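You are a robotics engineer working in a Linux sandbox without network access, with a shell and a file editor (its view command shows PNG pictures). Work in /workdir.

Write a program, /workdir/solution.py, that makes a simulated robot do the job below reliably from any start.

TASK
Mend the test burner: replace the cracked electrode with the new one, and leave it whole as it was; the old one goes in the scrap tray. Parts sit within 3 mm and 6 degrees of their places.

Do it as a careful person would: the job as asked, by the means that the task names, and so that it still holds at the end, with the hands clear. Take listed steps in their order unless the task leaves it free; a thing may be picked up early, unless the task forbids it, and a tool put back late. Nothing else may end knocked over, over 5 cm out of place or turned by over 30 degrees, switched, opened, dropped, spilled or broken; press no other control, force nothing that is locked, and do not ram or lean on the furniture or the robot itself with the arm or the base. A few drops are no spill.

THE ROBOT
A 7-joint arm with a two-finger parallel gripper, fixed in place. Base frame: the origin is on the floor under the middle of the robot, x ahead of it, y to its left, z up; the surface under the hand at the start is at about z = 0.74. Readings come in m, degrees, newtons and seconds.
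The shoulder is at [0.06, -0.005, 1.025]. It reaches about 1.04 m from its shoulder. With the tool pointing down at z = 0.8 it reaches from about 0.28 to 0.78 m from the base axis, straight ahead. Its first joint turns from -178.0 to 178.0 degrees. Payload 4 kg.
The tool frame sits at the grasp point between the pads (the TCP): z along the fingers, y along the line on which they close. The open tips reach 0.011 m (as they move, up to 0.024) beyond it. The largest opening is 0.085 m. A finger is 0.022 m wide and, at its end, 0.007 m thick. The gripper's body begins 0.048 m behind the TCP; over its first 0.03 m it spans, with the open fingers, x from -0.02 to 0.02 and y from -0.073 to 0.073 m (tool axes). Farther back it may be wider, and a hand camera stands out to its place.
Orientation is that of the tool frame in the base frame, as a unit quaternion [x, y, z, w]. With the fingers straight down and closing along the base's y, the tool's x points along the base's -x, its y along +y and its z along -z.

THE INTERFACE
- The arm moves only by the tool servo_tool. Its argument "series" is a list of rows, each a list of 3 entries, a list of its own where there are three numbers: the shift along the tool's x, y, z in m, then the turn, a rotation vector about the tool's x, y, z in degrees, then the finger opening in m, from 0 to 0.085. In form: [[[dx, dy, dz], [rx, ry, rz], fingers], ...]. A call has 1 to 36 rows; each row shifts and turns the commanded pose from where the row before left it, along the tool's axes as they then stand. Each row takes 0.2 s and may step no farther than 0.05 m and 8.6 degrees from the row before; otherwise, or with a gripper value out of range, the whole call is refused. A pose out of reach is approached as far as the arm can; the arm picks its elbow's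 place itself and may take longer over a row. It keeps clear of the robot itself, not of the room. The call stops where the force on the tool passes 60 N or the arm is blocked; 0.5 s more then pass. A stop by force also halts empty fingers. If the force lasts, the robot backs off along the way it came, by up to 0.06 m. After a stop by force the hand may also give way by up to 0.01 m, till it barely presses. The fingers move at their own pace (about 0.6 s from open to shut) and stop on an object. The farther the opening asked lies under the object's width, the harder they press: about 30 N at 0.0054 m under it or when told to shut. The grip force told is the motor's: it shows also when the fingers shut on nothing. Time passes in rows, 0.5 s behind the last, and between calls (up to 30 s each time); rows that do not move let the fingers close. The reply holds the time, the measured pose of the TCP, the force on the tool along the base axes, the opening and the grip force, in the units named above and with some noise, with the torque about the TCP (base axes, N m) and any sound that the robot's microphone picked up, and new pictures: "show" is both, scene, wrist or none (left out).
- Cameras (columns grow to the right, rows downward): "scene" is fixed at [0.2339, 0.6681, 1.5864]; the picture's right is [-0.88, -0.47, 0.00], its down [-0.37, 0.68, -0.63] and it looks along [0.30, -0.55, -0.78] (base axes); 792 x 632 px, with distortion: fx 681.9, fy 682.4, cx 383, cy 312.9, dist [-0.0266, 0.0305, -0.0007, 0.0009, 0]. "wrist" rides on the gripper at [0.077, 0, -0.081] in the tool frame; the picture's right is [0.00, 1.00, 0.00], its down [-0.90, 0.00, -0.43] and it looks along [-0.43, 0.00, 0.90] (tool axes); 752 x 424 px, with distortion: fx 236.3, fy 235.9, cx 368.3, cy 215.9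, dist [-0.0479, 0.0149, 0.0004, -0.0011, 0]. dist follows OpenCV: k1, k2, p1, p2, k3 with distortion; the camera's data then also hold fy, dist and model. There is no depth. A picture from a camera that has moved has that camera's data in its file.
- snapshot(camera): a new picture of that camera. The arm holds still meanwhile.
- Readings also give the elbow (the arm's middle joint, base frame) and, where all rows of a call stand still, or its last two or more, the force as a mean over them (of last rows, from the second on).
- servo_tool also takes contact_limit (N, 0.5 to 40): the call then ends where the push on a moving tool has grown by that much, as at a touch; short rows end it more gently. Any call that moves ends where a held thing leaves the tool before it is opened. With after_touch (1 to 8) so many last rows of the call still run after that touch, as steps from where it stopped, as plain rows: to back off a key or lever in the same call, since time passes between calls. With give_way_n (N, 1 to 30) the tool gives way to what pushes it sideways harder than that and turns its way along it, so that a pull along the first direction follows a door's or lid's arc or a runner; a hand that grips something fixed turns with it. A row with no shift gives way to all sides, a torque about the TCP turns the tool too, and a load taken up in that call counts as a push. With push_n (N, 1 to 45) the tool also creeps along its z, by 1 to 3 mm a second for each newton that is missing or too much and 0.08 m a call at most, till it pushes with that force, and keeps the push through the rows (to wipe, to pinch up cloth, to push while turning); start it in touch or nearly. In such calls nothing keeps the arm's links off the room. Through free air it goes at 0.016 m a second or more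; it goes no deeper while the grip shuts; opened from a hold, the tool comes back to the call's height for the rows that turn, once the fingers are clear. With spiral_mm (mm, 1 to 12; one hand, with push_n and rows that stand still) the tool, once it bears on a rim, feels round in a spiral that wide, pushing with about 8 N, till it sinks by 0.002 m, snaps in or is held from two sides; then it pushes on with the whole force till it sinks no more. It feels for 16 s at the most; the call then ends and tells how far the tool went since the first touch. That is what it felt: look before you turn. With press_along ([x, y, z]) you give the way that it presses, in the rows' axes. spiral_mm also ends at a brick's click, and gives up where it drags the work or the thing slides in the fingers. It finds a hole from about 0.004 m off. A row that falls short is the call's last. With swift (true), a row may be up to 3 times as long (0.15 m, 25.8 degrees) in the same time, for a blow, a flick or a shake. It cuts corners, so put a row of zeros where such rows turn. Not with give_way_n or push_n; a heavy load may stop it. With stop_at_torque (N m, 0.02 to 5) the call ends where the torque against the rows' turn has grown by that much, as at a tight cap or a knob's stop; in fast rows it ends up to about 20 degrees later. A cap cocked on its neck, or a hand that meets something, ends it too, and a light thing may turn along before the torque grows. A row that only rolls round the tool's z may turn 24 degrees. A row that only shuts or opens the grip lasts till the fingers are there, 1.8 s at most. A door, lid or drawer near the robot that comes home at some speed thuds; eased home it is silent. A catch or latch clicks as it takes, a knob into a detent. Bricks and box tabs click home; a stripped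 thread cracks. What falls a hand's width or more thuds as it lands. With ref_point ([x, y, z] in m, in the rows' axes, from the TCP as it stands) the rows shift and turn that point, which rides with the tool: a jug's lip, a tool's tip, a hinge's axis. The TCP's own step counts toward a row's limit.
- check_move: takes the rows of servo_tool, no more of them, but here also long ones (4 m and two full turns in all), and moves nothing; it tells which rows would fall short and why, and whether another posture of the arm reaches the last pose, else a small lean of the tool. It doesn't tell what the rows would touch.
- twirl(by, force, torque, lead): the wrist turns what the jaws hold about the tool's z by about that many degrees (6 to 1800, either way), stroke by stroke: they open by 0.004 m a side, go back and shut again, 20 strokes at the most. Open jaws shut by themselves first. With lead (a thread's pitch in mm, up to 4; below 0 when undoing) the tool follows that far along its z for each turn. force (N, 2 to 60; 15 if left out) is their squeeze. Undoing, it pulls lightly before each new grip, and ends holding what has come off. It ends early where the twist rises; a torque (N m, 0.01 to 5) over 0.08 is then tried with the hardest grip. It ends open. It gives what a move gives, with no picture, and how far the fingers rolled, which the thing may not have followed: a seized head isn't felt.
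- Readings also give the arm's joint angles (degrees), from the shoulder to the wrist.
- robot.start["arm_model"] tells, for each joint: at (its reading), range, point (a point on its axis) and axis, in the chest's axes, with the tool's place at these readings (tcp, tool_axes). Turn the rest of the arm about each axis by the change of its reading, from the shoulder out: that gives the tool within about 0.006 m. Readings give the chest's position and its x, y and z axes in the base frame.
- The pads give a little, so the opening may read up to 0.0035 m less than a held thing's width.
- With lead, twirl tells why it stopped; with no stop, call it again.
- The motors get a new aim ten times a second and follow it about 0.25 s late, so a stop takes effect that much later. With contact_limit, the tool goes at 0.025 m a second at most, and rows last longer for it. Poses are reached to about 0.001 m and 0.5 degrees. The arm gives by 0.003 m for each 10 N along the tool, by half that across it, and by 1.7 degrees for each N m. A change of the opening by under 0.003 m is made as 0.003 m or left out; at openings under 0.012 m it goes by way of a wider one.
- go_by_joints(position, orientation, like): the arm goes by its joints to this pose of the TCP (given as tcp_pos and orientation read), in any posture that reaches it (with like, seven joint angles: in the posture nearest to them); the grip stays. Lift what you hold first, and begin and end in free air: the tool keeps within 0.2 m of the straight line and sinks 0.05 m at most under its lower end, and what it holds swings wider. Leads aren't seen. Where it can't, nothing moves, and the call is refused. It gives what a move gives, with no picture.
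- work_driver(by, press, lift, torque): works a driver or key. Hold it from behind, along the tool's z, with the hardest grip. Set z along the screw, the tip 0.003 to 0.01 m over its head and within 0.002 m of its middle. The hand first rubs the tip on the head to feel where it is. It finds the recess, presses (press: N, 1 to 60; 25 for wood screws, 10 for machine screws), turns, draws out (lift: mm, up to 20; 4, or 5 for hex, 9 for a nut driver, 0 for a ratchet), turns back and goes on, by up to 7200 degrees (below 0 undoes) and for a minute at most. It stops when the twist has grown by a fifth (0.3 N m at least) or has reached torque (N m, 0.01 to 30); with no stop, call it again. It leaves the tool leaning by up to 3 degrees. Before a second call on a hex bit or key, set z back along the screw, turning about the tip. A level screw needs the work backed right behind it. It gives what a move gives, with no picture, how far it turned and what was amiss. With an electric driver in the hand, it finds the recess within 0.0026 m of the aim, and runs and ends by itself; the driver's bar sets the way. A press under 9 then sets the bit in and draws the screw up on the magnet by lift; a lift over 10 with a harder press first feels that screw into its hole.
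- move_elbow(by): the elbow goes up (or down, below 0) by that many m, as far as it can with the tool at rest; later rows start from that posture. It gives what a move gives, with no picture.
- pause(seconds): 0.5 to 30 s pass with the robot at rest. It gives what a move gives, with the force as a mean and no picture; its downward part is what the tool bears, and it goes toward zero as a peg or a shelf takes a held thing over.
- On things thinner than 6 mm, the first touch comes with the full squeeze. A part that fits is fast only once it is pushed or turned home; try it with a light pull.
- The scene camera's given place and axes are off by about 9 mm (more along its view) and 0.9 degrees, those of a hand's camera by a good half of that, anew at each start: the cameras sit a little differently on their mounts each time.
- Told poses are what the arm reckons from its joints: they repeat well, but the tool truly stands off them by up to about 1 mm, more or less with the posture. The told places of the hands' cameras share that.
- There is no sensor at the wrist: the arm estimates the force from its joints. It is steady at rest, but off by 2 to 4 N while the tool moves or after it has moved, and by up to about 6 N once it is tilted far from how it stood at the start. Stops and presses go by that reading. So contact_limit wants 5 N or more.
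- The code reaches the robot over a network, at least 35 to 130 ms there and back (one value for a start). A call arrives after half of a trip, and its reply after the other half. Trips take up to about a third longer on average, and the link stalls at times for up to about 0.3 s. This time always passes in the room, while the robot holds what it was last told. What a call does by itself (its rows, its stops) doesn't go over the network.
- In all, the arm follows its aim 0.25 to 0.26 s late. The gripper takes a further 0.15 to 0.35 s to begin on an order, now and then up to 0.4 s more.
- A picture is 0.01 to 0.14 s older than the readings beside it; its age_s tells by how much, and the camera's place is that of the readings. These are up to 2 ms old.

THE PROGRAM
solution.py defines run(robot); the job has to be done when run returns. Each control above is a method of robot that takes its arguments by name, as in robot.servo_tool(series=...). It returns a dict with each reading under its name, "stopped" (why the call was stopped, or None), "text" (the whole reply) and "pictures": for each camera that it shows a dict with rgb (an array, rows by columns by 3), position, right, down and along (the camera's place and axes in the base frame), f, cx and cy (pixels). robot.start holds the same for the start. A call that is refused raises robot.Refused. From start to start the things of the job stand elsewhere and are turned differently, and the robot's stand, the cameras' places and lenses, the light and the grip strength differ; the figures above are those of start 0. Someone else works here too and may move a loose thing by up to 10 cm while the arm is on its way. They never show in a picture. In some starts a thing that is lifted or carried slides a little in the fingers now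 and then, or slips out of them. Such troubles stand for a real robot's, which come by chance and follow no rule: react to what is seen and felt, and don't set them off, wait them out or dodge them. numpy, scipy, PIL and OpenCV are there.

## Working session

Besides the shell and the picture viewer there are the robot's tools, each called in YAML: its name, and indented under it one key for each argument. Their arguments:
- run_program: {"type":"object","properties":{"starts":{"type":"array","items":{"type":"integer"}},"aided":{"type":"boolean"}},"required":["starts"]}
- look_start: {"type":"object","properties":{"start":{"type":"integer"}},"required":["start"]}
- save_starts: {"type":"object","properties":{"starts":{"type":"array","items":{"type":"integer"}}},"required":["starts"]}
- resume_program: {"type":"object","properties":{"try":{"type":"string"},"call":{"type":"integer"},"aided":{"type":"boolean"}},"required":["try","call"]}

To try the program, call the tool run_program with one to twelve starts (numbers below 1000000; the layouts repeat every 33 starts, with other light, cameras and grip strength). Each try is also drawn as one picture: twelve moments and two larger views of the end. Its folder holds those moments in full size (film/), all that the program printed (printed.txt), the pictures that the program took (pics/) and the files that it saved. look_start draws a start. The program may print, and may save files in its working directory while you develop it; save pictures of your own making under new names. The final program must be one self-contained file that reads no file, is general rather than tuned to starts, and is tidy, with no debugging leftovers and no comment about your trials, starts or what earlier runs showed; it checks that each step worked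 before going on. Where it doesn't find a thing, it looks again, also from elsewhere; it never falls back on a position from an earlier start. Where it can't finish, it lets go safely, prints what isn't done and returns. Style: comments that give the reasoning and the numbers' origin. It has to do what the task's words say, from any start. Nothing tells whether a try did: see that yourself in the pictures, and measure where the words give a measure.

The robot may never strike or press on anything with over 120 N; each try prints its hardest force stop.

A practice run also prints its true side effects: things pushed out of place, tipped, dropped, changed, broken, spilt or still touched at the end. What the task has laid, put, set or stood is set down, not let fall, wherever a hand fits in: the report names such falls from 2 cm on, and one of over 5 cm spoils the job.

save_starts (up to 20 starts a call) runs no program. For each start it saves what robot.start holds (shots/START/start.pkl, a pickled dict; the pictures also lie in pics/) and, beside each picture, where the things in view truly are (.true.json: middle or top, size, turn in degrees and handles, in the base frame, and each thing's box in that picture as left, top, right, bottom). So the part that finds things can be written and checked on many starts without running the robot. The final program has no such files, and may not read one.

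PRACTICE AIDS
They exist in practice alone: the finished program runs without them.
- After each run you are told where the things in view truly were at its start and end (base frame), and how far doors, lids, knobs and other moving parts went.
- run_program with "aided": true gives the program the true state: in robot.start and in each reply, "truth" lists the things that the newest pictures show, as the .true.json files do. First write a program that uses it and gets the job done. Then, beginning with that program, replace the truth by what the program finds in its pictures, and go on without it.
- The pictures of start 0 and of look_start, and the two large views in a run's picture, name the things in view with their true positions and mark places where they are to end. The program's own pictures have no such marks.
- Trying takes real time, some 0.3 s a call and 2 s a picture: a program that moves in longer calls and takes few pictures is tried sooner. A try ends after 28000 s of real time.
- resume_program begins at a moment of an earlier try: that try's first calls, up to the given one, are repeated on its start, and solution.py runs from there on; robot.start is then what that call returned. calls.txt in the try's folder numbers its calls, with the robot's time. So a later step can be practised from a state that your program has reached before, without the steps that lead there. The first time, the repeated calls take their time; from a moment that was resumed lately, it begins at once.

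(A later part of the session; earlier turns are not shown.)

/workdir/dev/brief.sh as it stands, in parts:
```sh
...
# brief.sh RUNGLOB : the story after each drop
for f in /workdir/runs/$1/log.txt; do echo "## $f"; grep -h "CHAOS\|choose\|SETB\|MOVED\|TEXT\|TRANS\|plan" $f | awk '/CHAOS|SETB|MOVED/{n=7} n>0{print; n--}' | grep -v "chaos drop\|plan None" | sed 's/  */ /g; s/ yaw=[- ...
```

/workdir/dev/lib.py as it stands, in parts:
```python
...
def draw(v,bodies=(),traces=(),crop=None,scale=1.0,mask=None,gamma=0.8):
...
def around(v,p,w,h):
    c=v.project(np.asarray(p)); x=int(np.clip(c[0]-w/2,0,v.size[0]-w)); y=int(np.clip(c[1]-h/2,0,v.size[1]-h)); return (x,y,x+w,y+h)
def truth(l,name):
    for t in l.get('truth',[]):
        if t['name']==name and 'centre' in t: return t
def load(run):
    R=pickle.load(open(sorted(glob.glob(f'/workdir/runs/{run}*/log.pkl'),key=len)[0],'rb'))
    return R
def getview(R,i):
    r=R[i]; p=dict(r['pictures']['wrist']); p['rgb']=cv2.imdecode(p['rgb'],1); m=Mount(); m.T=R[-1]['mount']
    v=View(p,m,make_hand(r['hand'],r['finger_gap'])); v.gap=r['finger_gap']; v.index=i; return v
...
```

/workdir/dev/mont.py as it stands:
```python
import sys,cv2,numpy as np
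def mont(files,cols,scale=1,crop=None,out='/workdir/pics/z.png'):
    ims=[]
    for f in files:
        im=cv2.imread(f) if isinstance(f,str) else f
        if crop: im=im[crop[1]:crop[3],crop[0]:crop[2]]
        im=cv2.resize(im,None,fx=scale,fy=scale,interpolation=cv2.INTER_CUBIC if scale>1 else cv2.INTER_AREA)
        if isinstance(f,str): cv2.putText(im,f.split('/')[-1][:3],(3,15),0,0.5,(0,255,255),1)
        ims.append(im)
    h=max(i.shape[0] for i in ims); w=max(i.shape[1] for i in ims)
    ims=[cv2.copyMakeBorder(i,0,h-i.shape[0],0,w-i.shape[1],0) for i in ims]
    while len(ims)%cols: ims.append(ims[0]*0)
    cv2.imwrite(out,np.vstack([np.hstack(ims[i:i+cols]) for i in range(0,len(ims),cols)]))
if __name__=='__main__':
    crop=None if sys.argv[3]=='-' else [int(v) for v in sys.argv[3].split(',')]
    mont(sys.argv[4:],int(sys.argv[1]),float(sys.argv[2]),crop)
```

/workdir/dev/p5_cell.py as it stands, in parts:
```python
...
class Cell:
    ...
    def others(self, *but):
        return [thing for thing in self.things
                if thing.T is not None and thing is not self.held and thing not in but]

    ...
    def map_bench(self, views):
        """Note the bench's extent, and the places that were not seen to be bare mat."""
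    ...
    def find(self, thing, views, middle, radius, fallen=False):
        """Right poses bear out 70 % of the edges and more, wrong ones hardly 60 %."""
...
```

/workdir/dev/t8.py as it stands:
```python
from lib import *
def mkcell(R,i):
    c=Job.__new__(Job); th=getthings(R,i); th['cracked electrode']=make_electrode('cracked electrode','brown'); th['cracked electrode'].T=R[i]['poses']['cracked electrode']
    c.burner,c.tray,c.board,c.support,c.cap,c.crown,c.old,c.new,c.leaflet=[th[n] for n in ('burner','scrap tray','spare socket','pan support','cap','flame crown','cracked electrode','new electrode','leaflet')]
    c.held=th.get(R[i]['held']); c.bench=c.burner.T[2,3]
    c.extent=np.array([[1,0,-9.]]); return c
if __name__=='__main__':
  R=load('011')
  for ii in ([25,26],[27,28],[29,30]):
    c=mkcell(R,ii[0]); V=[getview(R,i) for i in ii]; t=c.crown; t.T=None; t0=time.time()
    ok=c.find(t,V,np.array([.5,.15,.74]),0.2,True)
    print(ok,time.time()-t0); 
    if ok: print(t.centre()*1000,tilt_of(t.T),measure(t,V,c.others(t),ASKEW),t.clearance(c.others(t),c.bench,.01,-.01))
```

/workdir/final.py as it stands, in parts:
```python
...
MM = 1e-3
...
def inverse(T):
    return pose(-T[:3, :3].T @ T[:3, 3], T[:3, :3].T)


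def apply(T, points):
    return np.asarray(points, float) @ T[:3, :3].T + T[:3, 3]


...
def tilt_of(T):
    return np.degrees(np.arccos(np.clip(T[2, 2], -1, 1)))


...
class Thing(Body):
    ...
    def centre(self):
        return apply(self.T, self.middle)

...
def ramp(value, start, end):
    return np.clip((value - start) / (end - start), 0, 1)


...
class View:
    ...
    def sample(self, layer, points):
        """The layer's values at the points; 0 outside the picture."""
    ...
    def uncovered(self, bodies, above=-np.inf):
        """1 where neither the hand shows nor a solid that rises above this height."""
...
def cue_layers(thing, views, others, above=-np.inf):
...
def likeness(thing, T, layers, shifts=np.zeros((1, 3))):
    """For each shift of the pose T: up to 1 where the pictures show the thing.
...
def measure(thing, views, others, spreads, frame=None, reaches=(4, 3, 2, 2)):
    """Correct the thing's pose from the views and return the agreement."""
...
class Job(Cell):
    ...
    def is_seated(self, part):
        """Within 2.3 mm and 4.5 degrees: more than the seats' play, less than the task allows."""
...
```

View /workdir/pics/z1.png

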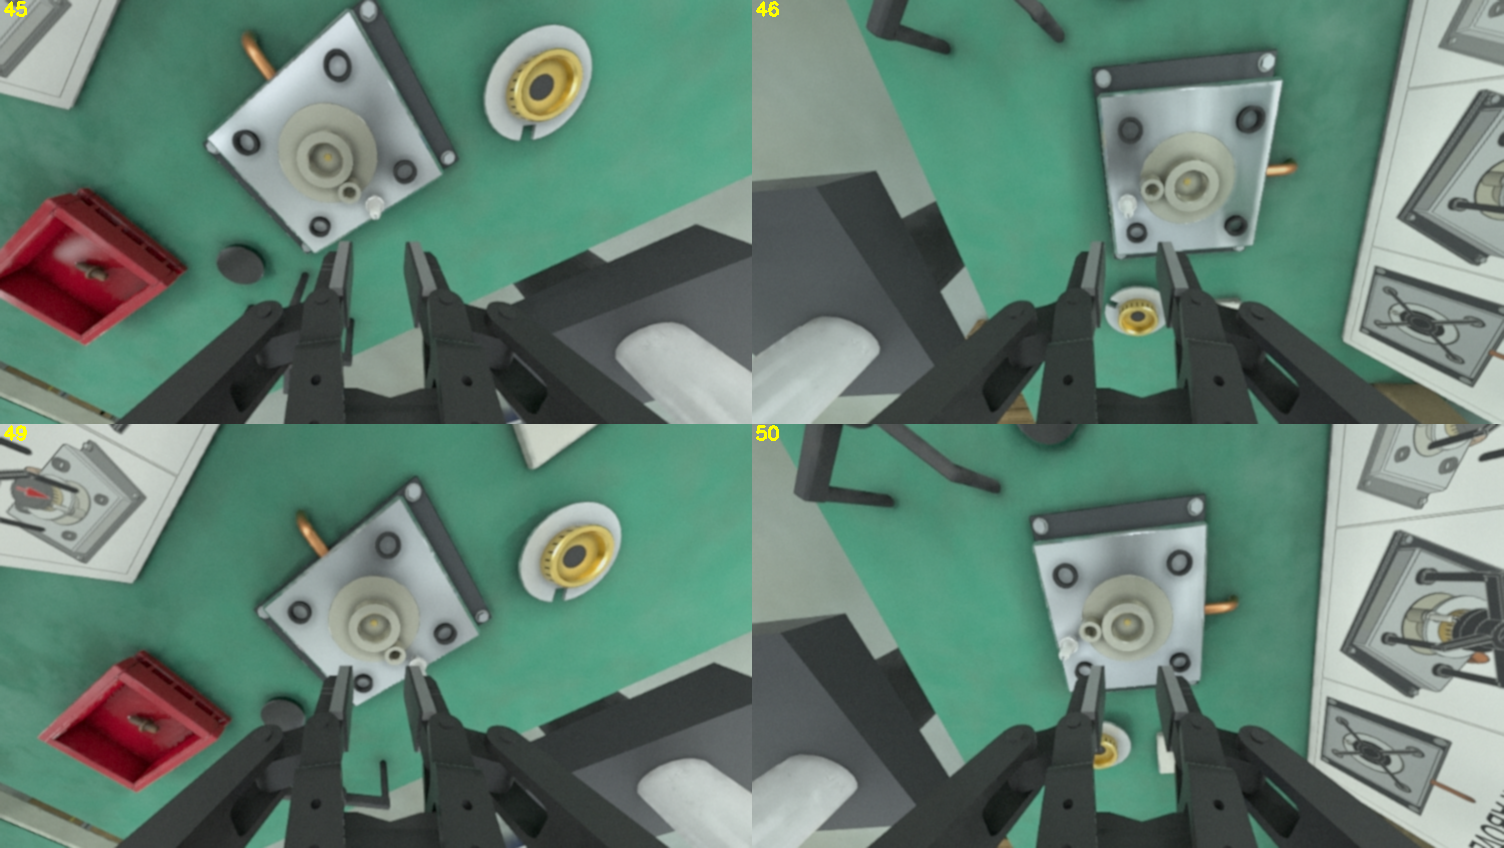

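View /workdir/pics/z.png

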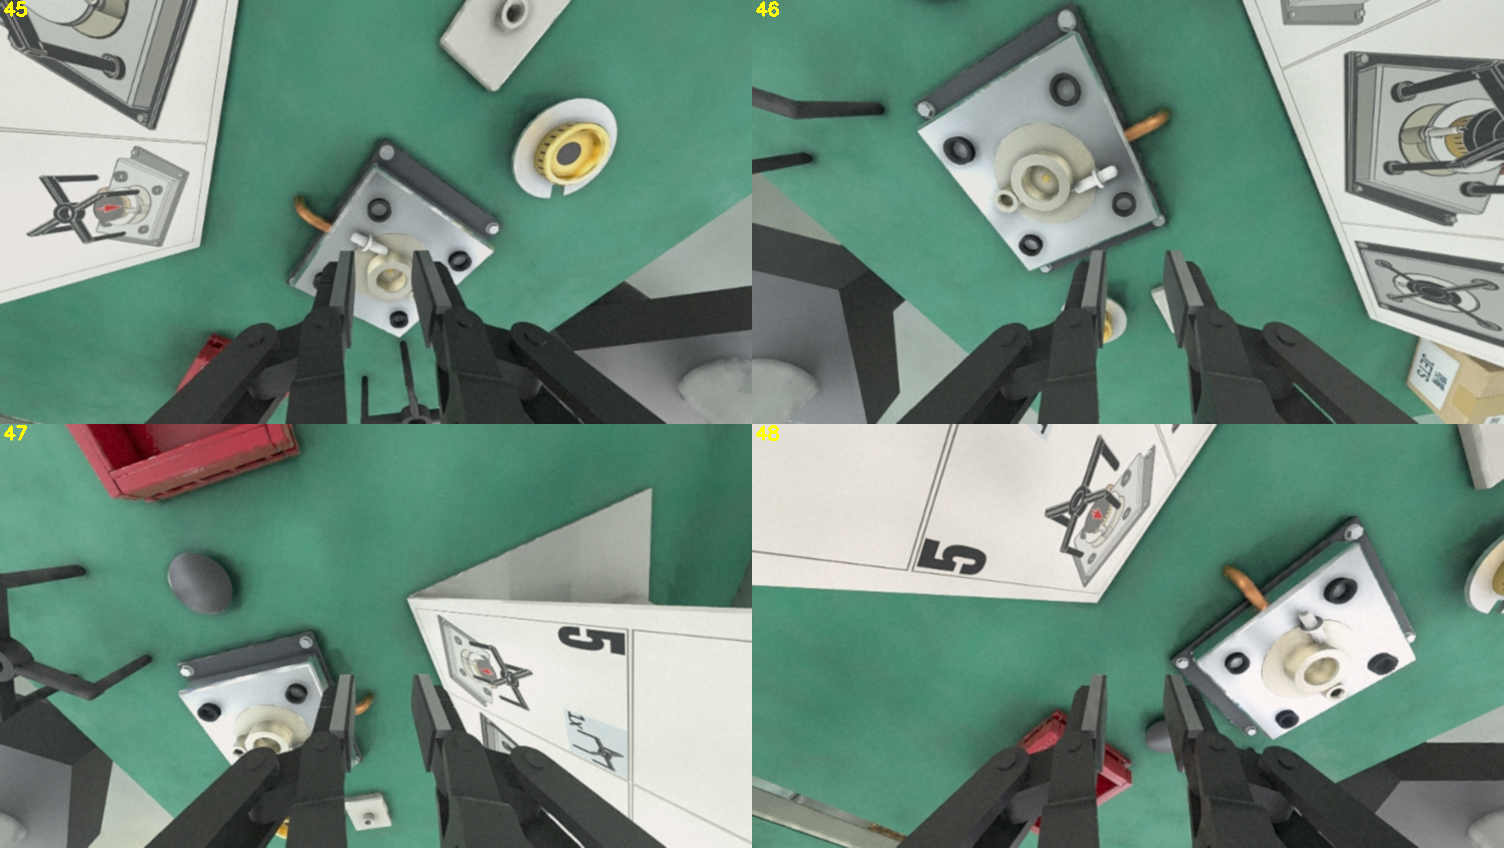

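```bash
cd /workdir; sed 's/  */ /g; s/c[0-9]* p/p/; s/cpu=[0-9]*//' runs/024_start31/log.txt | grep "CHAOS\|choose.*True\|SETB\|MOVED\|TEXT\|TRANS\|plan" | awk '/CHAOS/{n=1} n' | cut -c1-170 | head -70; echo; sed -n 1,6p runs/024_start35/log.txt | cut -c1-200; grep -B6 -A3 "fell short" runs/024_start35/log.txt | cut -c1-250
```

```text
 303.3 p39 CHAOS drop cracked electrode uvz=[-18.17 52.18 45.54] yaw=10.8 tilt=1.7
 305.2 p39 SETBACK travel chaos drop
 316.2 p41 choose cracked electrode True uvz=[-17.19 51.44 29.89] yaw=-43.9 tilt=0.0 ERR=[-0.24 -0.47 0.76] true yaw=-35.0 tilt=0
 316.2 p41 choose cracked electrode True uvz=[-17.51 50.76 30.1 ] yaw=-48.4 tilt=2.3 ERR=[-0.31 -0.48 0.96] true yaw=-35.0 tilt=0
 316.2 p41 === TRANSFER cracked electrode in_tray 
 316.2 p41 plan rel yaw=238 lean=23 aside=-0.0 depth=8.0 strain=0.55
 349.4 p46 choose scrap tray True uvz=[ 50.13 300.1 -1.14] yaw=-0.1 tilt=0.8 ERR=[-0.79 -0.96 -0.27] true yaw=-45.0 tilt=0
 367.1 p48 === TRANSFER new electrode on_seat 
 367.1 p48 plan rel yaw=180 lean=0 aside=-0.0 depth=8.0 strain=0.28
 385.0 p52 CHAOS drop new electrode uvz=[-72.04 27.99 40.97] yaw=-45.1 tilt=0.2
 387.0 p52 SETBACK travel chaos drop
 398.0 p54 choose new electrode True uvz=[-100.48 20.55 10.33] yaw=97.5 tilt=101.0 ERR=[-0.05 -0.89 -0.03] true yaw=176.0 tilt=102
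 398.0 p54 === TRANSFER new electrode on_seat 
 398.0 p54 plan None
 398.0 p54 plan None
 398.0 p54 plan rel yaw=268 lean=1 aside=-0.0 depth=2.0 strain=0.56
 443.8 p61 === TRANSFER new electrode on_seat 
 443.8 p61 plan None
 443.8 p61 plan None
 443.8 p61 plan rel yaw=180 lean=2 aside=-0.0 depth=2.0 strain=0.41
 474.6 p68 === TRANSFER new electrode on_seat 
 474.6 p68 plan None
 474.6 p68 plan None
 474.6 p68 plan rel yaw=180 lean=2 aside=-0.0 depth=2.0 strain=0.41
 506.1 p75 === TRANSFER new electrode on_seat 
 506.1 p75 plan None
 506.1 p75 plan None
 506.1 p75 plan rel yaw=180 lean=3 aside=-0.0 depth=2.0 strain=0.41
 536.9 p82 === TRANSFER new electrode on_seat 
 536.9 p82 plan None
 536.9 p82 plan None
 536.9 p82 plan rel yaw=180 lean=4 aside=-0.0 depth=2.0 strain=0.39
 568.5 p89 === TRANSFER new electrode on_seat 
 568.5 p89 plan None
 568.5 p89 plan None
 568.5 p89 plan rel yaw=179 lean=4 aside=-0.0 depth=2.0 strain=0.39
 599.9 p96 === TRANSFER new electrode on_seat 
 599.9 p96 plan None
 599.9 p96 plan None
 599.9 p96 plan rel yaw=179 lean=4 aside=-4.0 depth=2.0 strain=0.49
 631.9 p103 === TRANSFER new electrode on_seat 
 631.9 p103 plan None
 631.9 p103 plan None
 631.9 p103 plan None
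 631.9 p103 SETBACK transfer no way to grip the new electrode
 646.5 p105 choose new electrode True uvz=[ -53.58 -347.84 10.17] yaw=-23.8 tilt=101.0 ERR=[-1.26 -0.29 -0.19] true yaw=66.0 tilt=101
 646.5 p105 === TRANSFER new electrode on_seat 
 646.5 p105 plan None
 646.5 p105 plan None
 646.5 p105 plan rel yaw=180 lean=1 aside=-0.0 depth=2.0 strain=0.44
 680.3 p112 === TRANSFER new electrode on_seat 
 680.3 p112 plan None
 680.3 p112 plan None
 680.3 p112 plan rel yaw=180 lean=2 aside=-0.0 depth=2.0 strain=0.41
 713.1 p119 === TRANSFER new electrode on_seat 
 713.1 p119 plan None
 713.1 p119 plan None
 713.1 p119 plan rel yaw=179 lean=3 aside=-0.0 depth=2.0 strain=0.40
 744.5 p126 === TRANSFER new electrode on_seat 
 744.5 p126 plan None
 744.5 p126 plan None
 744.5 p126 plan rel yaw=180 lean=2 aside=-4.0 depth=2.0 strain=0.49
 776.3 p133 === TRANSFER new electrode on_seat 
 776.3 p133 plan None
 776.3 p133 plan None
 776.3 p133 plan rel yaw=179 lean=4 aside=-0.0 depth=2.0 strain=0.40
 792.9 p137 SETBACK place the new electrode cannot be set down as it is held
 793.8 p138 SETBACK place the new electrode cannot be set down as it is held
 810.1 p140 choose new electrode True uvz=[ -53.5 -347.61 10.12] yaw=-22.8 tilt=101.0 ERR=[-1.25 -0.37 -0.23] true yaw=67.0 tilt=101
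 810.1 p140 === TRANSFER new electrode on_seat 

   0.0 c0   p-1   work
   0.0 c0   p-1     SETBACK calibrate the robot refused a move: it found no way there; nothing moved
   0.0 c0   p-1    free_hand
  32.4 c15  p4      mark burner 1.00 uvz=[0. 0. 0.] yaw=0.0 tilt=0.0
  32.4 c15  p4     calibrate True [-6.92 -0.44  8.46] [ 0.06 -0.21  0.29] (array([367.49, 439.11, 740.32]), np.float64(45.11))
  32.4 c15  p4      measure leaflet [0, 1, 2, 3, 4] 0.82 uvz=[ 206.23 -106.1     0.37] yaw=10.7 tilt=0.3 moved=[ 9.53  5.29 -0.05]   ERR=[0.01 3.4  0.49] true yaw=-34.0 tilt=0
 264.9 c107 p38        measure scrap tray [38] 0.97 uvz=[ 49.87 300.28  -0.61] yaw=-0.0 tilt=0.1 moved=[-0.11 -0.1  -0.61]   ERR=[-1.07  0.39  0.21] true yaw=-45.0 tilt=0
 264.9 c107 p38        measure scrap tray [38] 0.97 uvz=[ 49.88 300.28  -0.6 ] yaw=-0.0 tilt=0.1 moved=[-0.1 -0.1 -0.6]   ERR=[-1.06  0.39  0.21] true yaw=-45.0 tilt=0
 264.9 c107 p38        measure scrap tray [38] 0.63 uvz=[ 29.87 280.79  -0.03] yaw=90.0 tilt=0.0 moved=[ 5.61 -4.05 -0.03]   ERR=[ -1.35 -27.56   0.79] true yaw=-45.0 tilt=0
 264.9 c107 p38        measure scrap tray [38] 0.97 uvz=[ 49.73 300.3   -0.63] yaw=0.0 tilt=0.7 moved=[-0.3  -0.02 -0.89]   ERR=[-1.25  0.47  0.19] true yaw=-45.0 tilt=0
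 264.9 c107 p38       choose scrap tray True uvz=[ 49.88 300.28  -0.6 ] yaw=-0.0 tilt=0.1  ERR=[-1.06  0.39  0.21] true yaw=-45.0 tilt=0
 272.5 c109 p38      lowered to uvz=[ 49.7  300.     6.32] yaw=-53.6 tilt=1.0 height=1.9 force [-1.5, -2.1, 9.6]
 274.9 c110 p38      SETBACK place the arm fell short of its goal
 274.9 c110 p38    free_hand
 277.6 c111 p38    LOCATE cracked electrode
 286.6 c115 p40      measure cracked electrode [39, 40] 0.91 uvz=[ 51.05 300.46   6.07] yaw=-45.1 tilt=0.0 moved=[0.03 0.22 0.07]   ERR=[-1.35  0.32  0.89] true yaw=-38.0 tilt=0
```

```bash
cd /workdir; grep -h "choose new electrode True" runs/0{16,17,18,19,20,23,24}*/log.txt | grep " p6 " | sed 's/.*uvz=//; s/ERR.*//' | sort | uniq | head -50
```

```text
[  92.84 -125.93    0.23] yaw=-47.6 tilt=0.1  
[  94.36 -118.48    0.33] yaw=-49.9 tilt=0.0  
[  94.47 -118.47    0.25] yaw=-47.1 tilt=0.1  
[ -14.69 -245.46    0.06] yaw=-45.1 tilt=0.0  
[ -41.45 -204.1    -0.24] yaw=-44.7 tilt=0.0  
[ -54.75 -181.95    0.09] yaw=-44.7 tilt=0.1  
[ -59.63 -259.37    0.06] yaw=-1.1 tilt=0.0  
[ 76.99 -52.05  -0.14] yaw=-45.2 tilt=0.1  
[ 77.12 -52.03  -0.12] yaw=-45.2 tilt=0.1  
[-100.41   47.52    0.06] yaw=-45.1 tilt=0.1  
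[-111.38  -63.49   -0.22] yaw=0.1 tilt=0.1  
[-111.43  -63.53   -0.22] yaw=0.2 tilt=0.1  
[-127.67 -145.3    -0.08] yaw=-48.4 tilt=0.1  
[-127.72 -145.4    -0.07] yaw=-41.0 tilt=0.1  
[-127.76 -145.43   -0.14] yaw=-49.7 tilt=0.1  
[-134.55  -57.89    0.01] yaw=-1.2 tilt=0.1  
[-76.13  72.11  -0.1 ] yaw=-45.0 tilt=0.0  
[-76.18  72.1   -0.14] yaw=-45.0 tilt=0.0  
[-85.8  -51.82   0.04] yaw=-47.6 tilt=0.1  
[-86.02 -51.75  -0.  ] yaw=-49.4 tilt=0.1  
[129.73 -94.11   0.04] yaw=-49.9 tilt=0.2  grep: runs/016*/log.txt: No such file or directory
grep: runs/017*/log.txt: No such file or directory
grep: runs/018*/log.txt: No such file or directory
```

```bash
cd /workdir; ls runs/024_start35; sed -n '104,116p' runs/024_start35/calls.txt | cut -c1-420; head -3 runs/024_start35/calls.txt | cut -c1-400; cd dev; python3 -c "
from lib import *
R=load('024_start35')
for i in (36,37,38,39): print(R[i]['call'],R[i]['tcp_pos'],R[i]['joint angles'],R[i]['elbow'])
import pickle
s=pickle.load(open('/workdir/shots/2/start.pkl','rb')); print(s['tcp_pos'],s['joint angles'],s['elbow'],s['orientation'])
"; cat /workdir/runs/024_start35/printed.txt | head
```

```text
calls.txt
film
film.png
log.pkl
log.txt
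pics
printed.txt
solution.py
104 258.4 s servo_tool
105 259.1 s servo_tool
106 264.2 s servo_tool
107 264.9 s servo_tool
108 269.9 s servo_tool
109 272.5 s servo_tool
110 274.9 s servo_tool
111 277.6 s servo_tool
112 280.6 s servo_tool
113 281.4 s servo_tool
114 285.8 s servo_tool
115 286.6 s servo_tool
116 303.7 s servo_tool
1 1.5 s servo_tool
2 4.4 s go_by_joints
3 7.8 s servo_tool
103 [0.3195, 0.4574, 0.8144] [58.3, 39.1, -1.9, 98.3, -0.1, 33.6, 7.0] [0.204, 0.223, 1.351]
105 [0.3191, 0.4575, 0.831] [58.3, 37.5, -2.0, 97.5, -0.1, 36.1, 6.8] [0.199, 0.215, 1.359]
107 [0.1897, 0.6838, 0.8304] [80.8, 57.5, 1.7, 54.0, 0.9, 59.5, -13.8] [0.1221, 0.349, 1.2509]
113 [0.1873, 0.6675, 0.873] [81.9, 61.4, 10.2, 36.7, -8.9, 82.6, -56.3] [0.1171, 0.3662, 1.225]
[0.45, 0.0923, 1.0861] [-31.5, 24.5, -68.0, 83.7, 22.6, 86.9, 144.2] [0.199, -0.0959, 1.4101] [0.0, 1.0, 0.0, 0.0]
setback -1 the robot refused a move: it found no way there; nothing moved
chaos cracked electrode
setback 31 chaos drop
setback 38 the arm fell short of its goal
chaos new electrode
setback 44 chaos drop
setback 48 no way to grip the new electrode
setback 50 no way to grip the new electrode
setback 58 the fingers did not close on the new electrode
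setback 62 no way to grip the new electrode
```

```bash
cd /workdir; cat > solution.py <<'E'
def run(robot):
    s=robot.start
    print({k:s[k] for k in ('tcp_pos','orientation','force','joint angles','finger_gap','stopped')}); print(s['text'][:600])
    raise SystemExit
E
cd dev; python3 -c "
from lib import *
R=load('024_start35'); r=R[38]; print(r['tcp_pos'],r['orientation'],r['in_hand'][:3,3])"
```

```text
[0.1897, 0.6838, 0.8304] [0.833, 0.547, 0.068, -0.045] [-0.01  0.    0.04]
```

resume_program:
  try: "024_start35"
  call: 110
  aided: true

```text
start 35: the program ran to its end; ended at 274 s after 0 calls; force stops 0; side effects: none; picture: runs/025_start35/film.png
truly, at the start (base frame, m): new electrode middle [0.526, 0.464, 0.759], turned -70.0 degrees; flame crown middle [0.368, 0.438, 0.789], turned -135.0 degrees; enamel cap middle [0.368, 0.438, 0.807], turned -45.0 degrees; pan support middle [0.368, 0.438, 0.801], turned -45.0 degrees; cracked electrode middle [0.346, 0.416, 0.792], turned -45.0 degrees; scrap tray top [0.191, 0.686, 0.746], turned -45.0 degrees
truly, at the end (base frame, m): new electrode middle [0.526, 0.464, 0.759], turned -70.0 degrees; flame crown middle [0.448, 0.29, 0.757], turned -180.0 degrees; enamel cap middle [0.258, 0.548, 0.747], turned -45.0 degrees; pan support middle [0.158, 0.439, 0.771], turned -45.0 degrees; cracked electrode middle [0.192, 0.686, 0.765], turned -38.0 degrees; scrap tray top [0.191, 0.686, 0.746], turned -45.0 degrees; scrap tray middle [0.191, 0.686, 0.757], turned -45.0 degrees
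{'tcp_pos': [0.1897, 0.6844, 0.7918], 'orientation': [0.833, 0.547, 0.067, -0.047], 'force': [-0.6, -0.3, -0.2], 'joint angles': [81.5, 60.0, 3.8, 56.0, -1.8, 54.9, -12.4], 'finger_gap': 0.0215, 'stopped': None}
time: 274.3
tcp_pos: [0.1897, 0.6844, 0.7918]
orientation: [0.833, 0.547, 0.067, -0.047]
force: [-0.6, -0.3, -0.2]
mean force: [-0.57, -0.44, -0.04]
ft_torque: [0.21, -0.08, -0.1]
finger_gap: 0.0215
finger_force: 0.2
joint angles: [81.5, 60.0, 3.8, 56.0, -1.8, 54.9, -12.4]
elbow: [0.119, 0.3601, 1.2348]
joints allow a turn about the tool's z of: [190.0, -210.0]
chest position: [-0.0, 0.0001, 1.0248]
chest axes: [[1.0, 0.0, 0.0], [0.0, 1.0, 0.0], [0.0, 0.0, 1.0]]
```

resume_program:
  try: "024_start35"
  call: 109
  aided: true

```text
start 35: the program ran to its end; ended at 272 s after 0 calls; force stops 0; side effects: burner cracked is still touched; picture: runs/026_start35/film.png
truly, at the start (base frame, m): new electrode middle [0.526, 0.464, 0.759], turned -70.0 degrees; flame crown middle [0.368, 0.438, 0.789], turned -135.0 degrees; enamel cap middle [0.368, 0.438, 0.807], turned -45.0 degrees; pan support middle [0.368, 0.438, 0.801], turned -45.0 degrees; cracked electrode middle [0.346, 0.416, 0.792], turned -45.0 degrees; scrap tray top [0.191, 0.686, 0.746], turned -45.0 degrees
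truly, at the end (base frame, m): new electrode middle [0.526, 0.464, 0.759], turned -70.0 degrees; flame crown middle [0.448, 0.29, 0.757], turned -180.0 degrees; enamel cap middle [0.258, 0.548, 0.747], turned -45.0 degrees; pan support middle [0.158, 0.439, 0.771], turned -45.0 degrees; cracked electrode middle [0.192, 0.687, 0.765], turned -38.0 degrees; scrap tray top [0.191, 0.686, 0.746], turned -45.0 degrees; scrap tray middle [0.191, 0.686, 0.757], turned -45.0 degrees
{'tcp_pos': [0.1898, 0.6846, 0.7916], 'orientation': [0.833, 0.547, 0.067, -0.047], 'force': [-0.5, -2.0, 9.1], 'joint angles': [81.5, 60.0, 3.8, 56.0, -1.8, 54.8, -12.4], 'finger_gap': 0.0075, 'stopped': None}
time: 271.9
tcp_pos: [0.1898, 0.6846, 0.7916]
orientation: [0.833, 0.547, 0.067, -0.047]
force: [-0.5, -2.0, 9.1]
ft_torque: [0.2, -0.07, -0.1]
finger_gap: 0.0075
finger_force: 22.9
joint angles: [81.5, 60.0, 3.8, 56.0, -1.8, 54.8, -12.4]
elbow: [0.1191, 0.3601, 1.2352]
joints allow a turn about the tool's z of: [190.0, -210.0]
chest position: [-0.0001, -0.0001, 1.0248]
chest axes: [[1.0, 0.0, 0.0001], [0.0, 1.0, 0.0002], [-0.0001, -0.0002, 1.0]]
```

```bash
cd /workdir; sed 's/  */ /g; s/c[0-9]* p/p/; s/cpu=[0-9]*//' runs/024_start31/log.txt | grep "CHAOS\|choose.*True\|SETB\|MOVED\|TEXT\|TRANS\|plan\|lowered" | awk '/p140/{n=1} n' | cut -c1-170 | head -30; for s in 33 34 36; do sed 's/  */ /g; s/c[0-9]* p/p/; s/cpu=[0-9]*//' runs/024_start$s/log.txt | grep "CHAOS\|choose.*True\|SETB\|MOVED\|TEXT\|TRANS\|plan\|lowered" | awk '/CHAOS drop new/{n=1} /TRANSFER flame/{n=0} n' | cut -c1-150; done
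```

```text
 810.1 p140 choose new electrode True uvz=[ -53.5 -347.61 10.12] yaw=-22.8 tilt=101.0 ERR=[-1.25 -0.37 -0.23] true yaw=67.0 tilt=101
 810.1 p140 === TRANSFER new electrode on_seat 
 810.1 p140 plan None
 810.1 p140 plan None
 810.1 p140 plan rel yaw=181 lean=1 aside=-0.0 depth=2.0 strain=0.44
 835.1 p145 lowered to uvz=[ -53.42 -347.02 10.37] yaw=-23.6 tilt=101.0 height=-0.6 force [0.5, -0.6, 1.8]
 844.5 p147 === TRANSFER new electrode on_seat 
 844.5 p147 plan None
 844.5 p147 plan None
 844.5 p147 plan rel yaw=180 lean=1 aside=-0.0 depth=2.0 strain=0.43
 865.6 p152 lowered to uvz=[ -53.44 -347.01 10.57] yaw=-26.0 tilt=101.4 height=-0.8 force [-1.8, -1.4, 9.3]
 875.5 p154 === TRANSFER new electrode on_seat 
 875.5 p154 plan None
 875.5 p154 plan None
 875.5 p154 plan rel yaw=180 lean=2 aside=-0.0 depth=2.0 strain=0.41
 896.8 p159 lowered to uvz=[ -53.48 -346.99 10.91] yaw=-28.2 tilt=102.0 height=-1.4 force [-0.5, -1.1, 8.7]
 906.7 p161 === TRANSFER new electrode on_seat 
 906.7 p161 plan None
 906.7 p161 plan None
 906.7 p161 plan rel yaw=180 lean=4 aside=-0.0 depth=2.0 strain=0.44
 922.9 p165 SETBACK place the new electrode cannot be set down as it is held
 923.8 p166 SETBACK place the new electrode cannot be set down as it is held
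 940.3 p168 choose new electrode True uvz=[ -52.88 -345.38 10.31] yaw=-21.8 tilt=101.0 ERR=[-1.24 -0.69 -0.04] true yaw=-22.0 tilt=101
 940.3 p168 === TRANSFER new electrode on_seat 
 940.3 p168 plan rel yaw=182 lean=46 aside=7.5 depth=2.0 strain=0.58
 978.4 p173 lowered to uvz=[-30.49 1.27 32.53] yaw=60.0 tilt=0.2 height=1.1 force [1.4, -2.8, 0.6]
 989.5 p175 === TRANSFER flame crown on_seat 
 989.5 p175 plan rel yaw=272 lean=1 aside=-0.0 depth=6.3 strain=0.57
1021.4 p180 lowered to uvz=[ 0. 0.02 31.53] yaw=-1.7 tilt=0.0 height=-0.2 force [-0.6, -2.2, 8.4]
1031.2 p182 === TRANSFER cap on_seat 
 306.9 p44 CHAOS drop new electrode uvz=[-38.93 -71.76 40.74] yaw=-0.2 tilt=0.1
 309.0 p44 SETBACK travel chaos drop
 321.2 p46 choose new electrode True uvz=[ -0.82 -140.29 10.48] yaw=-32.1 tilt=101.0 ERR=[-0.54 -0.61 -0.39] true yaw=66.0 tilt=102
 332.9 p48 choose new electrode True uvz=[ -0.72 -140.25 10.33] yaw=-32.4 tilt=101.0 ERR=[-0.39 -0.49 -0.55] true yaw=66.0 tilt=102
 332.9 p48 === TRANSFER new electrode on_seat 
 332.9 p48 plan None
 332.9 p48 plan None
 332.9 p48 plan rel yaw=144 lean=1 aside=-0.0 depth=2.0 strain=0.65
 362.4 p53 lowered to uvz=[ 188.59 -304.43 10.37] yaw=-13.3 tilt=101.0 height=-0.4 force [-4.0, -0.5, 10.3]
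 372.3 p55 === TRANSFER new electrode on_seat 
 372.3 p55 plan None
 372.3 p55 plan None
 372.3 p55 plan rel yaw=180 lean=2 aside=-0.0 depth=2.0 strain=0.57
 393.8 p60 lowered to uvz=[ 188.5 -304.41 11.15] yaw=-13.6 tilt=102.4 height=-1.3 force [-0.9, 0.0, 6.5]
 403.6 p62 === TRANSFER new electrode on_seat 
 403.6 p62 plan None
 403.6 p62 plan None
 403.6 p62 plan rel yaw=180 lean=3 aside=-0.0 depth=2.0 strain=0.55
 424.7 p67 lowered to uvz=[ 188.45 -304.4 11.46] yaw=-15.2 tilt=103.0 height=-1.2 force [-2.3, -1.3, 7.8]
 434.5 p69 === TRANSFER new electrode on_seat 
 434.5 p69 plan rel yaw=180 lean=58 aside=7.5 depth=2.0 strain=0.56
 474.9 p74 lowered to uvz=[-30.86 -0.2 33.48] yaw=-45.0 tilt=0.1 height=0.4 force [-2.2, -2.3, 1.8]
 338.5 p49 CHAOS drop new electrode uvz=[ 41.78 -75.02 40.67] yaw=-46.4 tilt=0.5
 340.7 p49 SETBACK travel chaos drop
 350.2 p51 choose new electrode True uvz=[ 43.49 -104.81 10.36] yaw=99.3 tilt=101.0 ERR=[ 1.48 -0.16 -0.17] true yaw=43.0 tilt=102
 363.3 p53 choose new electrode True uvz=[ 42.93 -104.94 10.43] yaw=100.3 tilt=101.0 ERR=[ 1.37 -0.38 -0.1 ] true yaw=43.0 tilt=102
 363.3 p53 === TRANSFER new electrode on_seat 
 363.3 p53 plan rel yaw=280 lean=56 aside=7.5 depth=2.0 strain=0.85
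 399.4 p58 lowered to uvz=[-31.2 -0.04 32.66] yaw=-59.9 tilt=0.1 height=13.8 force [1.2, 2.1, -0.7]
 404.4 p59 lowered to uvz=[-30.65 -0.99 32.66] yaw=-59.9 tilt=0.1 height=14.3 force [0.1, 0.9, -1.4]
 410.8 p60 lowered to uvz=[-31.75 0.91 32.66] yaw=-59.9 tilt=0.1 height=1.3 force [-3.4, 0.6, -0.2]
 318.7 p46 CHAOS drop new electrode uvz=[-25.98 -70.84 40.79] yaw=-45.1 tilt=0.3
 320.7 p46 SETBACK travel chaos drop
 332.9 p48 choose new electrode True uvz=[63.78 42.86 38.49] yaw=-29.8 tilt=100.3 ERR=[-36.05 140.46 -14.04] true yaw=-62.0 tilt=0
 428.6 p54 choose new electrode True uvz=[-26.06 -70.34 29.91] yaw=-42.7 tilt=0.0 ERR=[-0.28 -0.14 0.36] true yaw=-62.0 tilt=0
 428.6 p54 choose new electrode True uvz=[-26.67 -71.19 29.15] yaw=-40.9 tilt=2.2 ERR=[-0.26 -0.47 -0.41] true yaw=-62.0 tilt=0
 465.8 p56 choose new electrode True uvz=[-26.48 -70.87 29.18] yaw=-40.1 tilt=2.2 ERR=[-0.37 -0.11 -0.39] true yaw=-62.0 tilt=0
 465.8 p56 choose new electrode True uvz=[-26.16 -70.72 29.21] yaw=-67.1 tilt=1.5 ERR=[-0.35 -0.04 -0.35] true yaw=-62.0 tilt=0
 465.8 p56 === TRANSFER new electrode on_seat 
 465.8 p56 plan rel yaw=266 lean=2 aside=-0.0 depth=8.0 strain=0.52
 499.4 p61 lowered to uvz=[-30.88 -0.36 32.45] yaw=-60.0 tilt=0.1 height=0.0 force [0.5, -1.6, 3.2]
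```

```bash
cd /workdir/dev; cat > t15.py <<'E'
from t8 import *
ims=[]
for run,ii in (('024_start27',(45,46,50)),('024_start35',(45,46,48)),('024_start36',(47,48,53))):
    R=load(run)
    for i in ii:
        v=getview(R,i); tr=truth(R[i],'new electrode') or truth(R[ii[0]],'new electrode'); c=around(v,tr['centre'],100,80)
        im8=np.uint8(v.image.clip(0,255)); bg=cv2.medianBlur(im8,31).astype(np.float32)
        d=v.image-bg; odd=ramp(np.linalg.norm(d,axis=2),10,30)*v.colours['pale']
        odd2=ramp(d[...,1],3,12)*v.colours['pale']
        L=np.log(v.image+10); hue=L[...,0]-L[...,2]; hb=np.log(bg+10); dh=hue-(hb[...,0]-hb[...,2])
        f=lambda a:cv2.resize(np.uint8(np.dstack([a]*3)[c[1]:c[3],c[0]:c[2]].clip(0,1)*255),None,fx=2,fy=2)
        ims.append(np.hstack([draw(v,crop=c,scale=2,gamma=1),f(odd),f(0.5+d[...,1]/100),f(0.5+hue*5)]))
mont(ims,2)
E
python3 t15.py
```

```text
(no output)
```

View /workdir/pics/z.png

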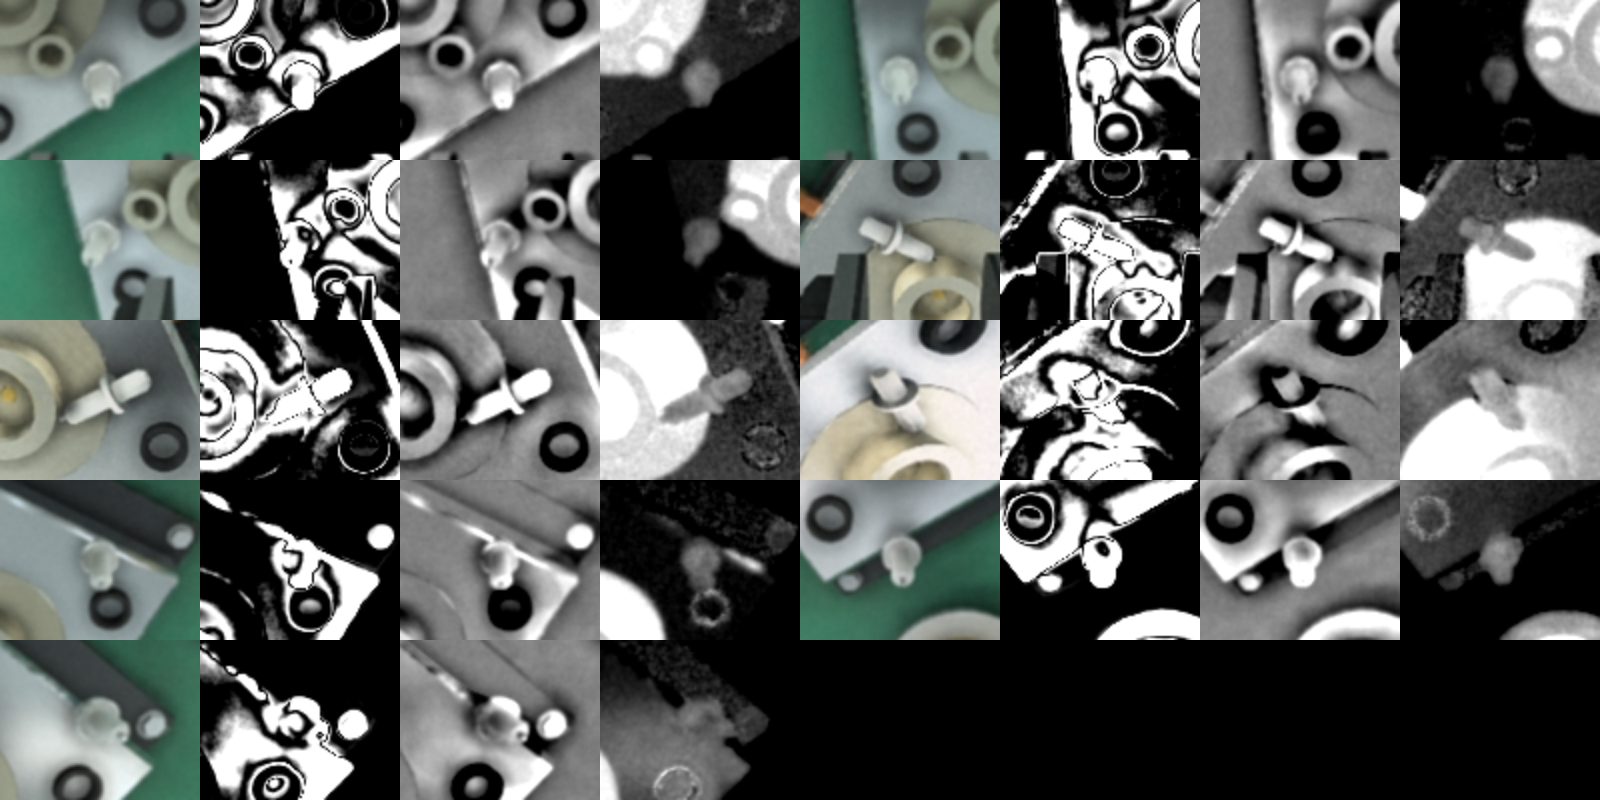

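```bash
cd /workdir/dev; cat > t16.py <<'E'
from t8 import *
import os
for d in sorted(glob.glob('/workdir/runs/02[0-4]_start*')):
    if not os.path.exists(d+'/log.pkl'): continue
    run=d.split('/')[-1]; R=load(run); out=[]
    for i in range(20,len(R)):
        P=R[i]['poses']; tr=truth(R[i],'new electrode')
        if tr is None or R[i]['held'] or tr['centre'][2]<0.77: continue
        c=mkcell(R,i)
        if any(p.T is not None and c.is_seated(p) for p in (c.crown,)): continue
        v=getview(R,i); r,g,b=v.image.transpose(2,0,1); w=np.float32((r-b)/(r+b+10))
        free=v.uncovered([])
        pts=apply(c.burner.T,np.array([(x,y,30) for x in range(-58,59,4) for y in range(-62,63,4) if np.hypot(x,y)>48 and np.hypot(abs(x)-45,abs(y)-45)>14])*MM)
        f=v.sample(free,pts)>0.9
        if f.sum()<20 or v.sample(free,np.array([tr['centre']]))[0]<1: continue
        s=v.sample(w,pts)[f]; a=np.arange(24)/24*6.28
        disc=np.median(v.sample(w,apply(c.burner.T,np.c_[34*np.cos(a),34*np.sin(a),30+0*a]*MM)))
        e=v.sample(w,np.array([tr['centre']]))[0]
        out.append((np.median(s),np.percentile(s,90)-np.median(s),e-np.median(s),disc-np.median(s)))
        if len(out)>5: break
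    if out: o=np.array(out)*1000; print(run,'steel',o[:,0].round(),'spread',o[:,1].round(),'cer',o[:,2].round(),'disc',o[:,3].round())
E
python3 t16.py
```

```text
020_start13 steel [-22. -34.] spread [32. 20.] cer [27. 64.] disc [98. 82.]
020_start17 steel [-30. -45.] spread [9. 3.] cer [44. 46.] disc [84. 82.]
020_start21 steel [-31. -16. -56.] spread [ 6.  7. 20.] cer [46. 42. 59.] disc [83. 92. 61.]
020_start30 steel [-22. -12.] spread [ 7. 45.] cer [50. 38.] disc [78. 74.]
020_start6 steel [-24. -34.] spread [11. 16.] cer [31. 26.] disc [80. 80.]
020_start7 steel [-32. -35.] spread [18.  7.] cer [61. 50.] disc [91. 89.]
022_start21 steel [-35. -20.] spread [8. 6.] cer [48. 32.] disc [81. 90.]
023_start17 steel [-35. -31. -38. -27. -33. -32.] spread [10.  3.  6.  6.  8.  8.] cer [35. 48. 41. 29. 30. 28.] disc [82. 84. 79. 82. 78. 78.]
023_start22 steel [-36. -15.] spread [4. 6.] cer [43. 39.] disc [85. 73.]
023_start23 steel [-38. -27. -43. -31. -28. -28.] spread [ 5.  5. 39. 10. 19. 21.] cer [43. 40. 49. 42. 40. 46.] disc [73. 85. 68. 73. 76. 72.]
023_start25 steel [-30. -12.] spread [ 7. 10.] cer [35. 34.] disc [79. 81.]
024_start27 steel [-41. -58. -50. -54. -50. -51.] spread [6. 8. 6. 9. 6. 7.] cer [40. 42. 44. 34. 39. 41.] disc [77. 84. 76. 76. 75. 81.]
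024_start31 steel [ -2. -33.] spread [20.  2.] cer [ 7. 41.] disc [36. 78.]
024_start33 steel [-46. -48. -42.] spread [32. 11. 15.] cer [26. 49. 15.] disc [79. 87. 93.]
024_start34 steel [-29. -33.] spread [40.  7.] cer [38. 47.] disc [91. 85.]
024_start35 steel [-33. -32.   6.   2.  23. -33.] spread [10. 10. 12. 16.  2. 10.] cer [ 32.  36.   3.   9. -20.  32.] disc [66. 70. 34. 40.  3. 70.]
024_start36 steel [-50. -43. -42. -46. -44. -49.] spread [ 4. 17. 17. 39.  5. 37.] cer [43. 45. 33. 45. 44. 35.] disc [79. 80. 89. 86. 75. 93.]
```

```bash
cd /workdir/dev; cat > t17.py <<'E'
# all pairs of search views for a part; offline find
from t8 import *
import re,os
from multiprocessing import Pool
def cases(pat,name):
    out=[]
    for d in sorted(glob.glob('/workdir/runs/'+pat)):
        seen=set()
        for l in open(d+'/log.txt'):
            m=re.search(r' p(\d+) +choose '+name,l)
            if m and int(m[1])>8 and int(m[1]) not in seen: seen.add(int(m[1])); out.append((d.split('/')[-1],int(m[1])))
    return out
_c={}
def one(a):
    run,i,name=a
    if run not in _c:
        _c.clear(); R=load(run); c0=mkcell(R,7); c0.map_bench([getview(R,k) for k in range(7)]); _c[run]=(R,c0.extent)
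    R,ext=_c[run]; c=mkcell(R,i); c.extent=ext; c.held=None; V=[getview(R,k) for k in (i-1,i)]; t=[x for x in c.things if x.name==name][0]; t.T=None; t0=time.time()
    tn={'cap':'enamel cap'}.get(name,name); tr=next((x for k in (i,i-1,i-2,i-3,i+1,i+2,i-4,i-5,i-6) if k<len(R) for x in [truth(R[k],tn)] if x),None)
    spot=V[0].hand.T[:3,3]; d=np.hypot(*(tr['centre']-spot)[:2]) if tr else 9
    ok=c.find(t,V,spot,0.2,True)
    s=f"{run} {i} d={d*1000:.0f} tilt={tr and tr['tilt']} z={tr and tr['centre'][2]} "
    if ok:
        e=np.linalg.norm(t.centre()-tr['centre'])*1000 if tr else 999
        s+=('RIGHT' if e<3 else 'FALSE')+' err %.1f tilt %.0f edges %.2f like %.2f'%(e,tilt_of(t.T),measure(t,V,c.others(t),(0,)*6),likeness(t,t.T,cue_layers(t,V,[]))[0])
        if e>=3: s+=' at '+str((apply(inverse(c.burner.T),t.centre())*1000).round())
    else: s+='none' if d>0.19 else 'MISSED'
    return s+' %.0fs'%(time.time()-t0)
if __name__=='__main__':
    name=sys.argv[2]; C=[c+(name,) for c in cases(sys.argv[1],name)][::int(sys.argv[3]) if len(sys.argv)>3 else 1]
    cv2.setNumThreads(1)
    with Pool(2) as p: res=p.map(one,C,4)
    print('\n'.join(r for r in res if 'none' not in r)); print({k:sum(k in r for r in res) for k in ('RIGHT','FALSE','MISSED','none')})
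E
export OMP_NUM_THREADS=1 OPENBLAS_NUM_THREADS=1; time python3 t17.py "024_start*" "new electrode" 2>&1 | tail -70
```

```text
Still running in the background as job /tmp/bash_jobs.1000/d26f17f3484b (pid 5530).
```

```bash
cat /tmp/bash_jobs.1000/d26f17f3484b/stdout /tmp/bash_jobs.1000/d26f17f3484b/stderr | sed 's/024_start//'
```

```text
27 46 d=1 tilt=0 z=0.789 MISSED 43s
27 48 d=1 tilt=0 z=0.789 MISSED 59s
27 50 d=51 tilt=0 z=0.789 FALSE err 98.3 tilt 2 edges 0.58 like 0.31 at [-57.  84.  26.] 49s
27 52 d=52 tilt=0 z=0.789 MISSED 43s
27 54 d=196 tilt=0 z=0.789 FALSE err 131.5 tilt 101 edges 0.64 like 0.21 at [ 51. -87.  14.] 30s
27 56 d=122 tilt=0 z=0.789 MISSED 50s
27 68 d=148 tilt=0 z=0.789 FALSE err 256.0 tilt 114 edges 0.50 like 0.45 at [ -89. -262.   16.] 36s
27 70 d=148 tilt=0 z=0.789 MISSED 43s
27 72 d=52 tilt=0 z=0.789 FALSE err 50.7 tilt 4 edges 0.57 like 0.55 at [-41. -61.  49.] 37s
27 78 d=217 tilt=0 z=0.789 FALSE err 138.3 tilt 101 edges 0.50 like 0.22 at [46. 82. 14.] 24s
27 80 d=130 tilt=0 z=0.789 FALSE err 3.2 tilt 2 edges 0.83 like 0.37 at [-54. -11.  48.] 36s
31 54 d=36 tilt=102 z=0.747 RIGHT err 0.9 tilt 101 edges 0.83 like 0.81 5s
31 105 d=1 tilt=101 z=0.747 RIGHT err 1.3 tilt 101 edges 0.84 like 0.92 2s
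31 140 d=0 tilt=101 z=0.747 RIGHT err 1.3 tilt 101 edges 0.82 like 0.92 2s
31 168 d=1 tilt=101 z=0.747 RIGHT err 1.4 tilt 101 edges 0.83 like 0.91 2s
33 46 d=62 tilt=102 z=0.747 RIGHT err 0.9 tilt 101 edges 0.85 like 0.94 5s
33 48 d=1 tilt=102 z=0.747 RIGHT err 0.9 tilt 101 edges 0.87 like 0.90 5s
34 51 d=47 tilt=102 z=0.747 RIGHT err 1.5 tilt 101 edges 0.88 like 0.86 5s
34 53 d=2 tilt=102 z=0.747 RIGHT err 1.4 tilt 101 edges 0.79 like 0.83 5s
35 46 d=35 tilt=97 z=0.777 FALSE err 183.9 tilt 104 edges 0.65 like 0.45 at [172.  99.   7.] 53s
35 48 d=146 tilt=97 z=0.777 FALSE err 172.7 tilt 100 edges 0.65 like 0.24 at [170.  83.   9.] 44s
35 50 d=133 tilt=97 z=0.777 FALSE err 173.1 tilt 102 edges 0.54 like 0.32 at [170.  84.   9.] 47s
35 52 d=132 tilt=97 z=0.777 FALSE err 71.3 tilt 99 edges 0.66 like 0.27 at [ 56. -81.  17.] 44s
35 54 d=70 tilt=97 z=0.777 FALSE err 114.7 tilt 112 edges 0.52 like 0.58 at [-51.  63.  34.] 53s
35 56 d=132 tilt=97 z=0.777 FALSE err 178.5 tilt 5 edges 0.58 like 0.43 at [171.  93.  16.] 45s
35 60 d=143 tilt=97 z=0.777 MISSED 51s
35 62 d=143 tilt=97 z=0.777 FALSE err 176.1 tilt 122 edges 0.56 like 0.23 at [173.  88.  22.] 41s
35 64 d=128 tilt=97 z=0.777 MISSED 43s
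35 66 d=128 tilt=97 z=0.777 MISSED 49s
35 70 d=133 tilt=97 z=0.777 MISSED 31s
35 72 d=133 tilt=97 z=0.777 FALSE err 110.7 tilt 92 edges 0.64 like 0.59 at [-43.  65.  36.] 29s
35 74 d=36 tilt=97 z=0.777 FALSE err 169.0 tilt 113 edges 0.56 like 0.76 at [ -71. -151.   34.] 38s
35 76 d=172 tilt=97 z=0.777 MISSED 36s
35 86 d=174 tilt=97 z=0.777 FALSE err 230.9 tilt 6 edges 0.65 like 0.60 at [ -69. -224.   31.] 28s
35 98 d=247 tilt=97 z=0.777 FALSE err 102.0 tilt 100 edges 0.56 like 0.34 at [-57. -66.  35.] 19s
35 100 d=103 tilt=97 z=0.777 FALSE err 205.4 tilt 102 edges 0.59 like 0.38 at [  60. -219.   14.] 35s
35 104 d=37 tilt=97 z=0.777 MISSED 30s
35 112 d=241 tilt=97 z=0.777 FALSE err 212.6 tilt 102 edges 0.60 like 0.40 at [210.  96.   7.] 18s
35 114 d=144 tilt=97 z=0.777 FALSE err 112.4 tilt 103 edges 0.59 like 0.34 at [-52.  58.  37.] 44s
36 48 d=0 tilt=0 z=0.789 FALSE err 145.4 tilt 100 edges 0.55 like 0.38 at [48. 54. 35.] 46s
36 50 d=145 tilt=0 z=0.789 RIGHT err 0.6 tilt 2 edges 0.94 like 0.59 44s
36 52 d=0 tilt=0 z=0.789 MISSED 46s
36 54 d=75 tilt=0 z=0.789 RIGHT err 0.7 tilt 2 edges 0.83 like 0.58 36s
36 56 d=1 tilt=0 z=0.789 MISSED 44s
{'RIGHT': 10, 'FALSE': 21, 'MISSED': 13, 'none': 12}

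real	14m56.994s
user	27m0.950s
sys	1m25.626s
```

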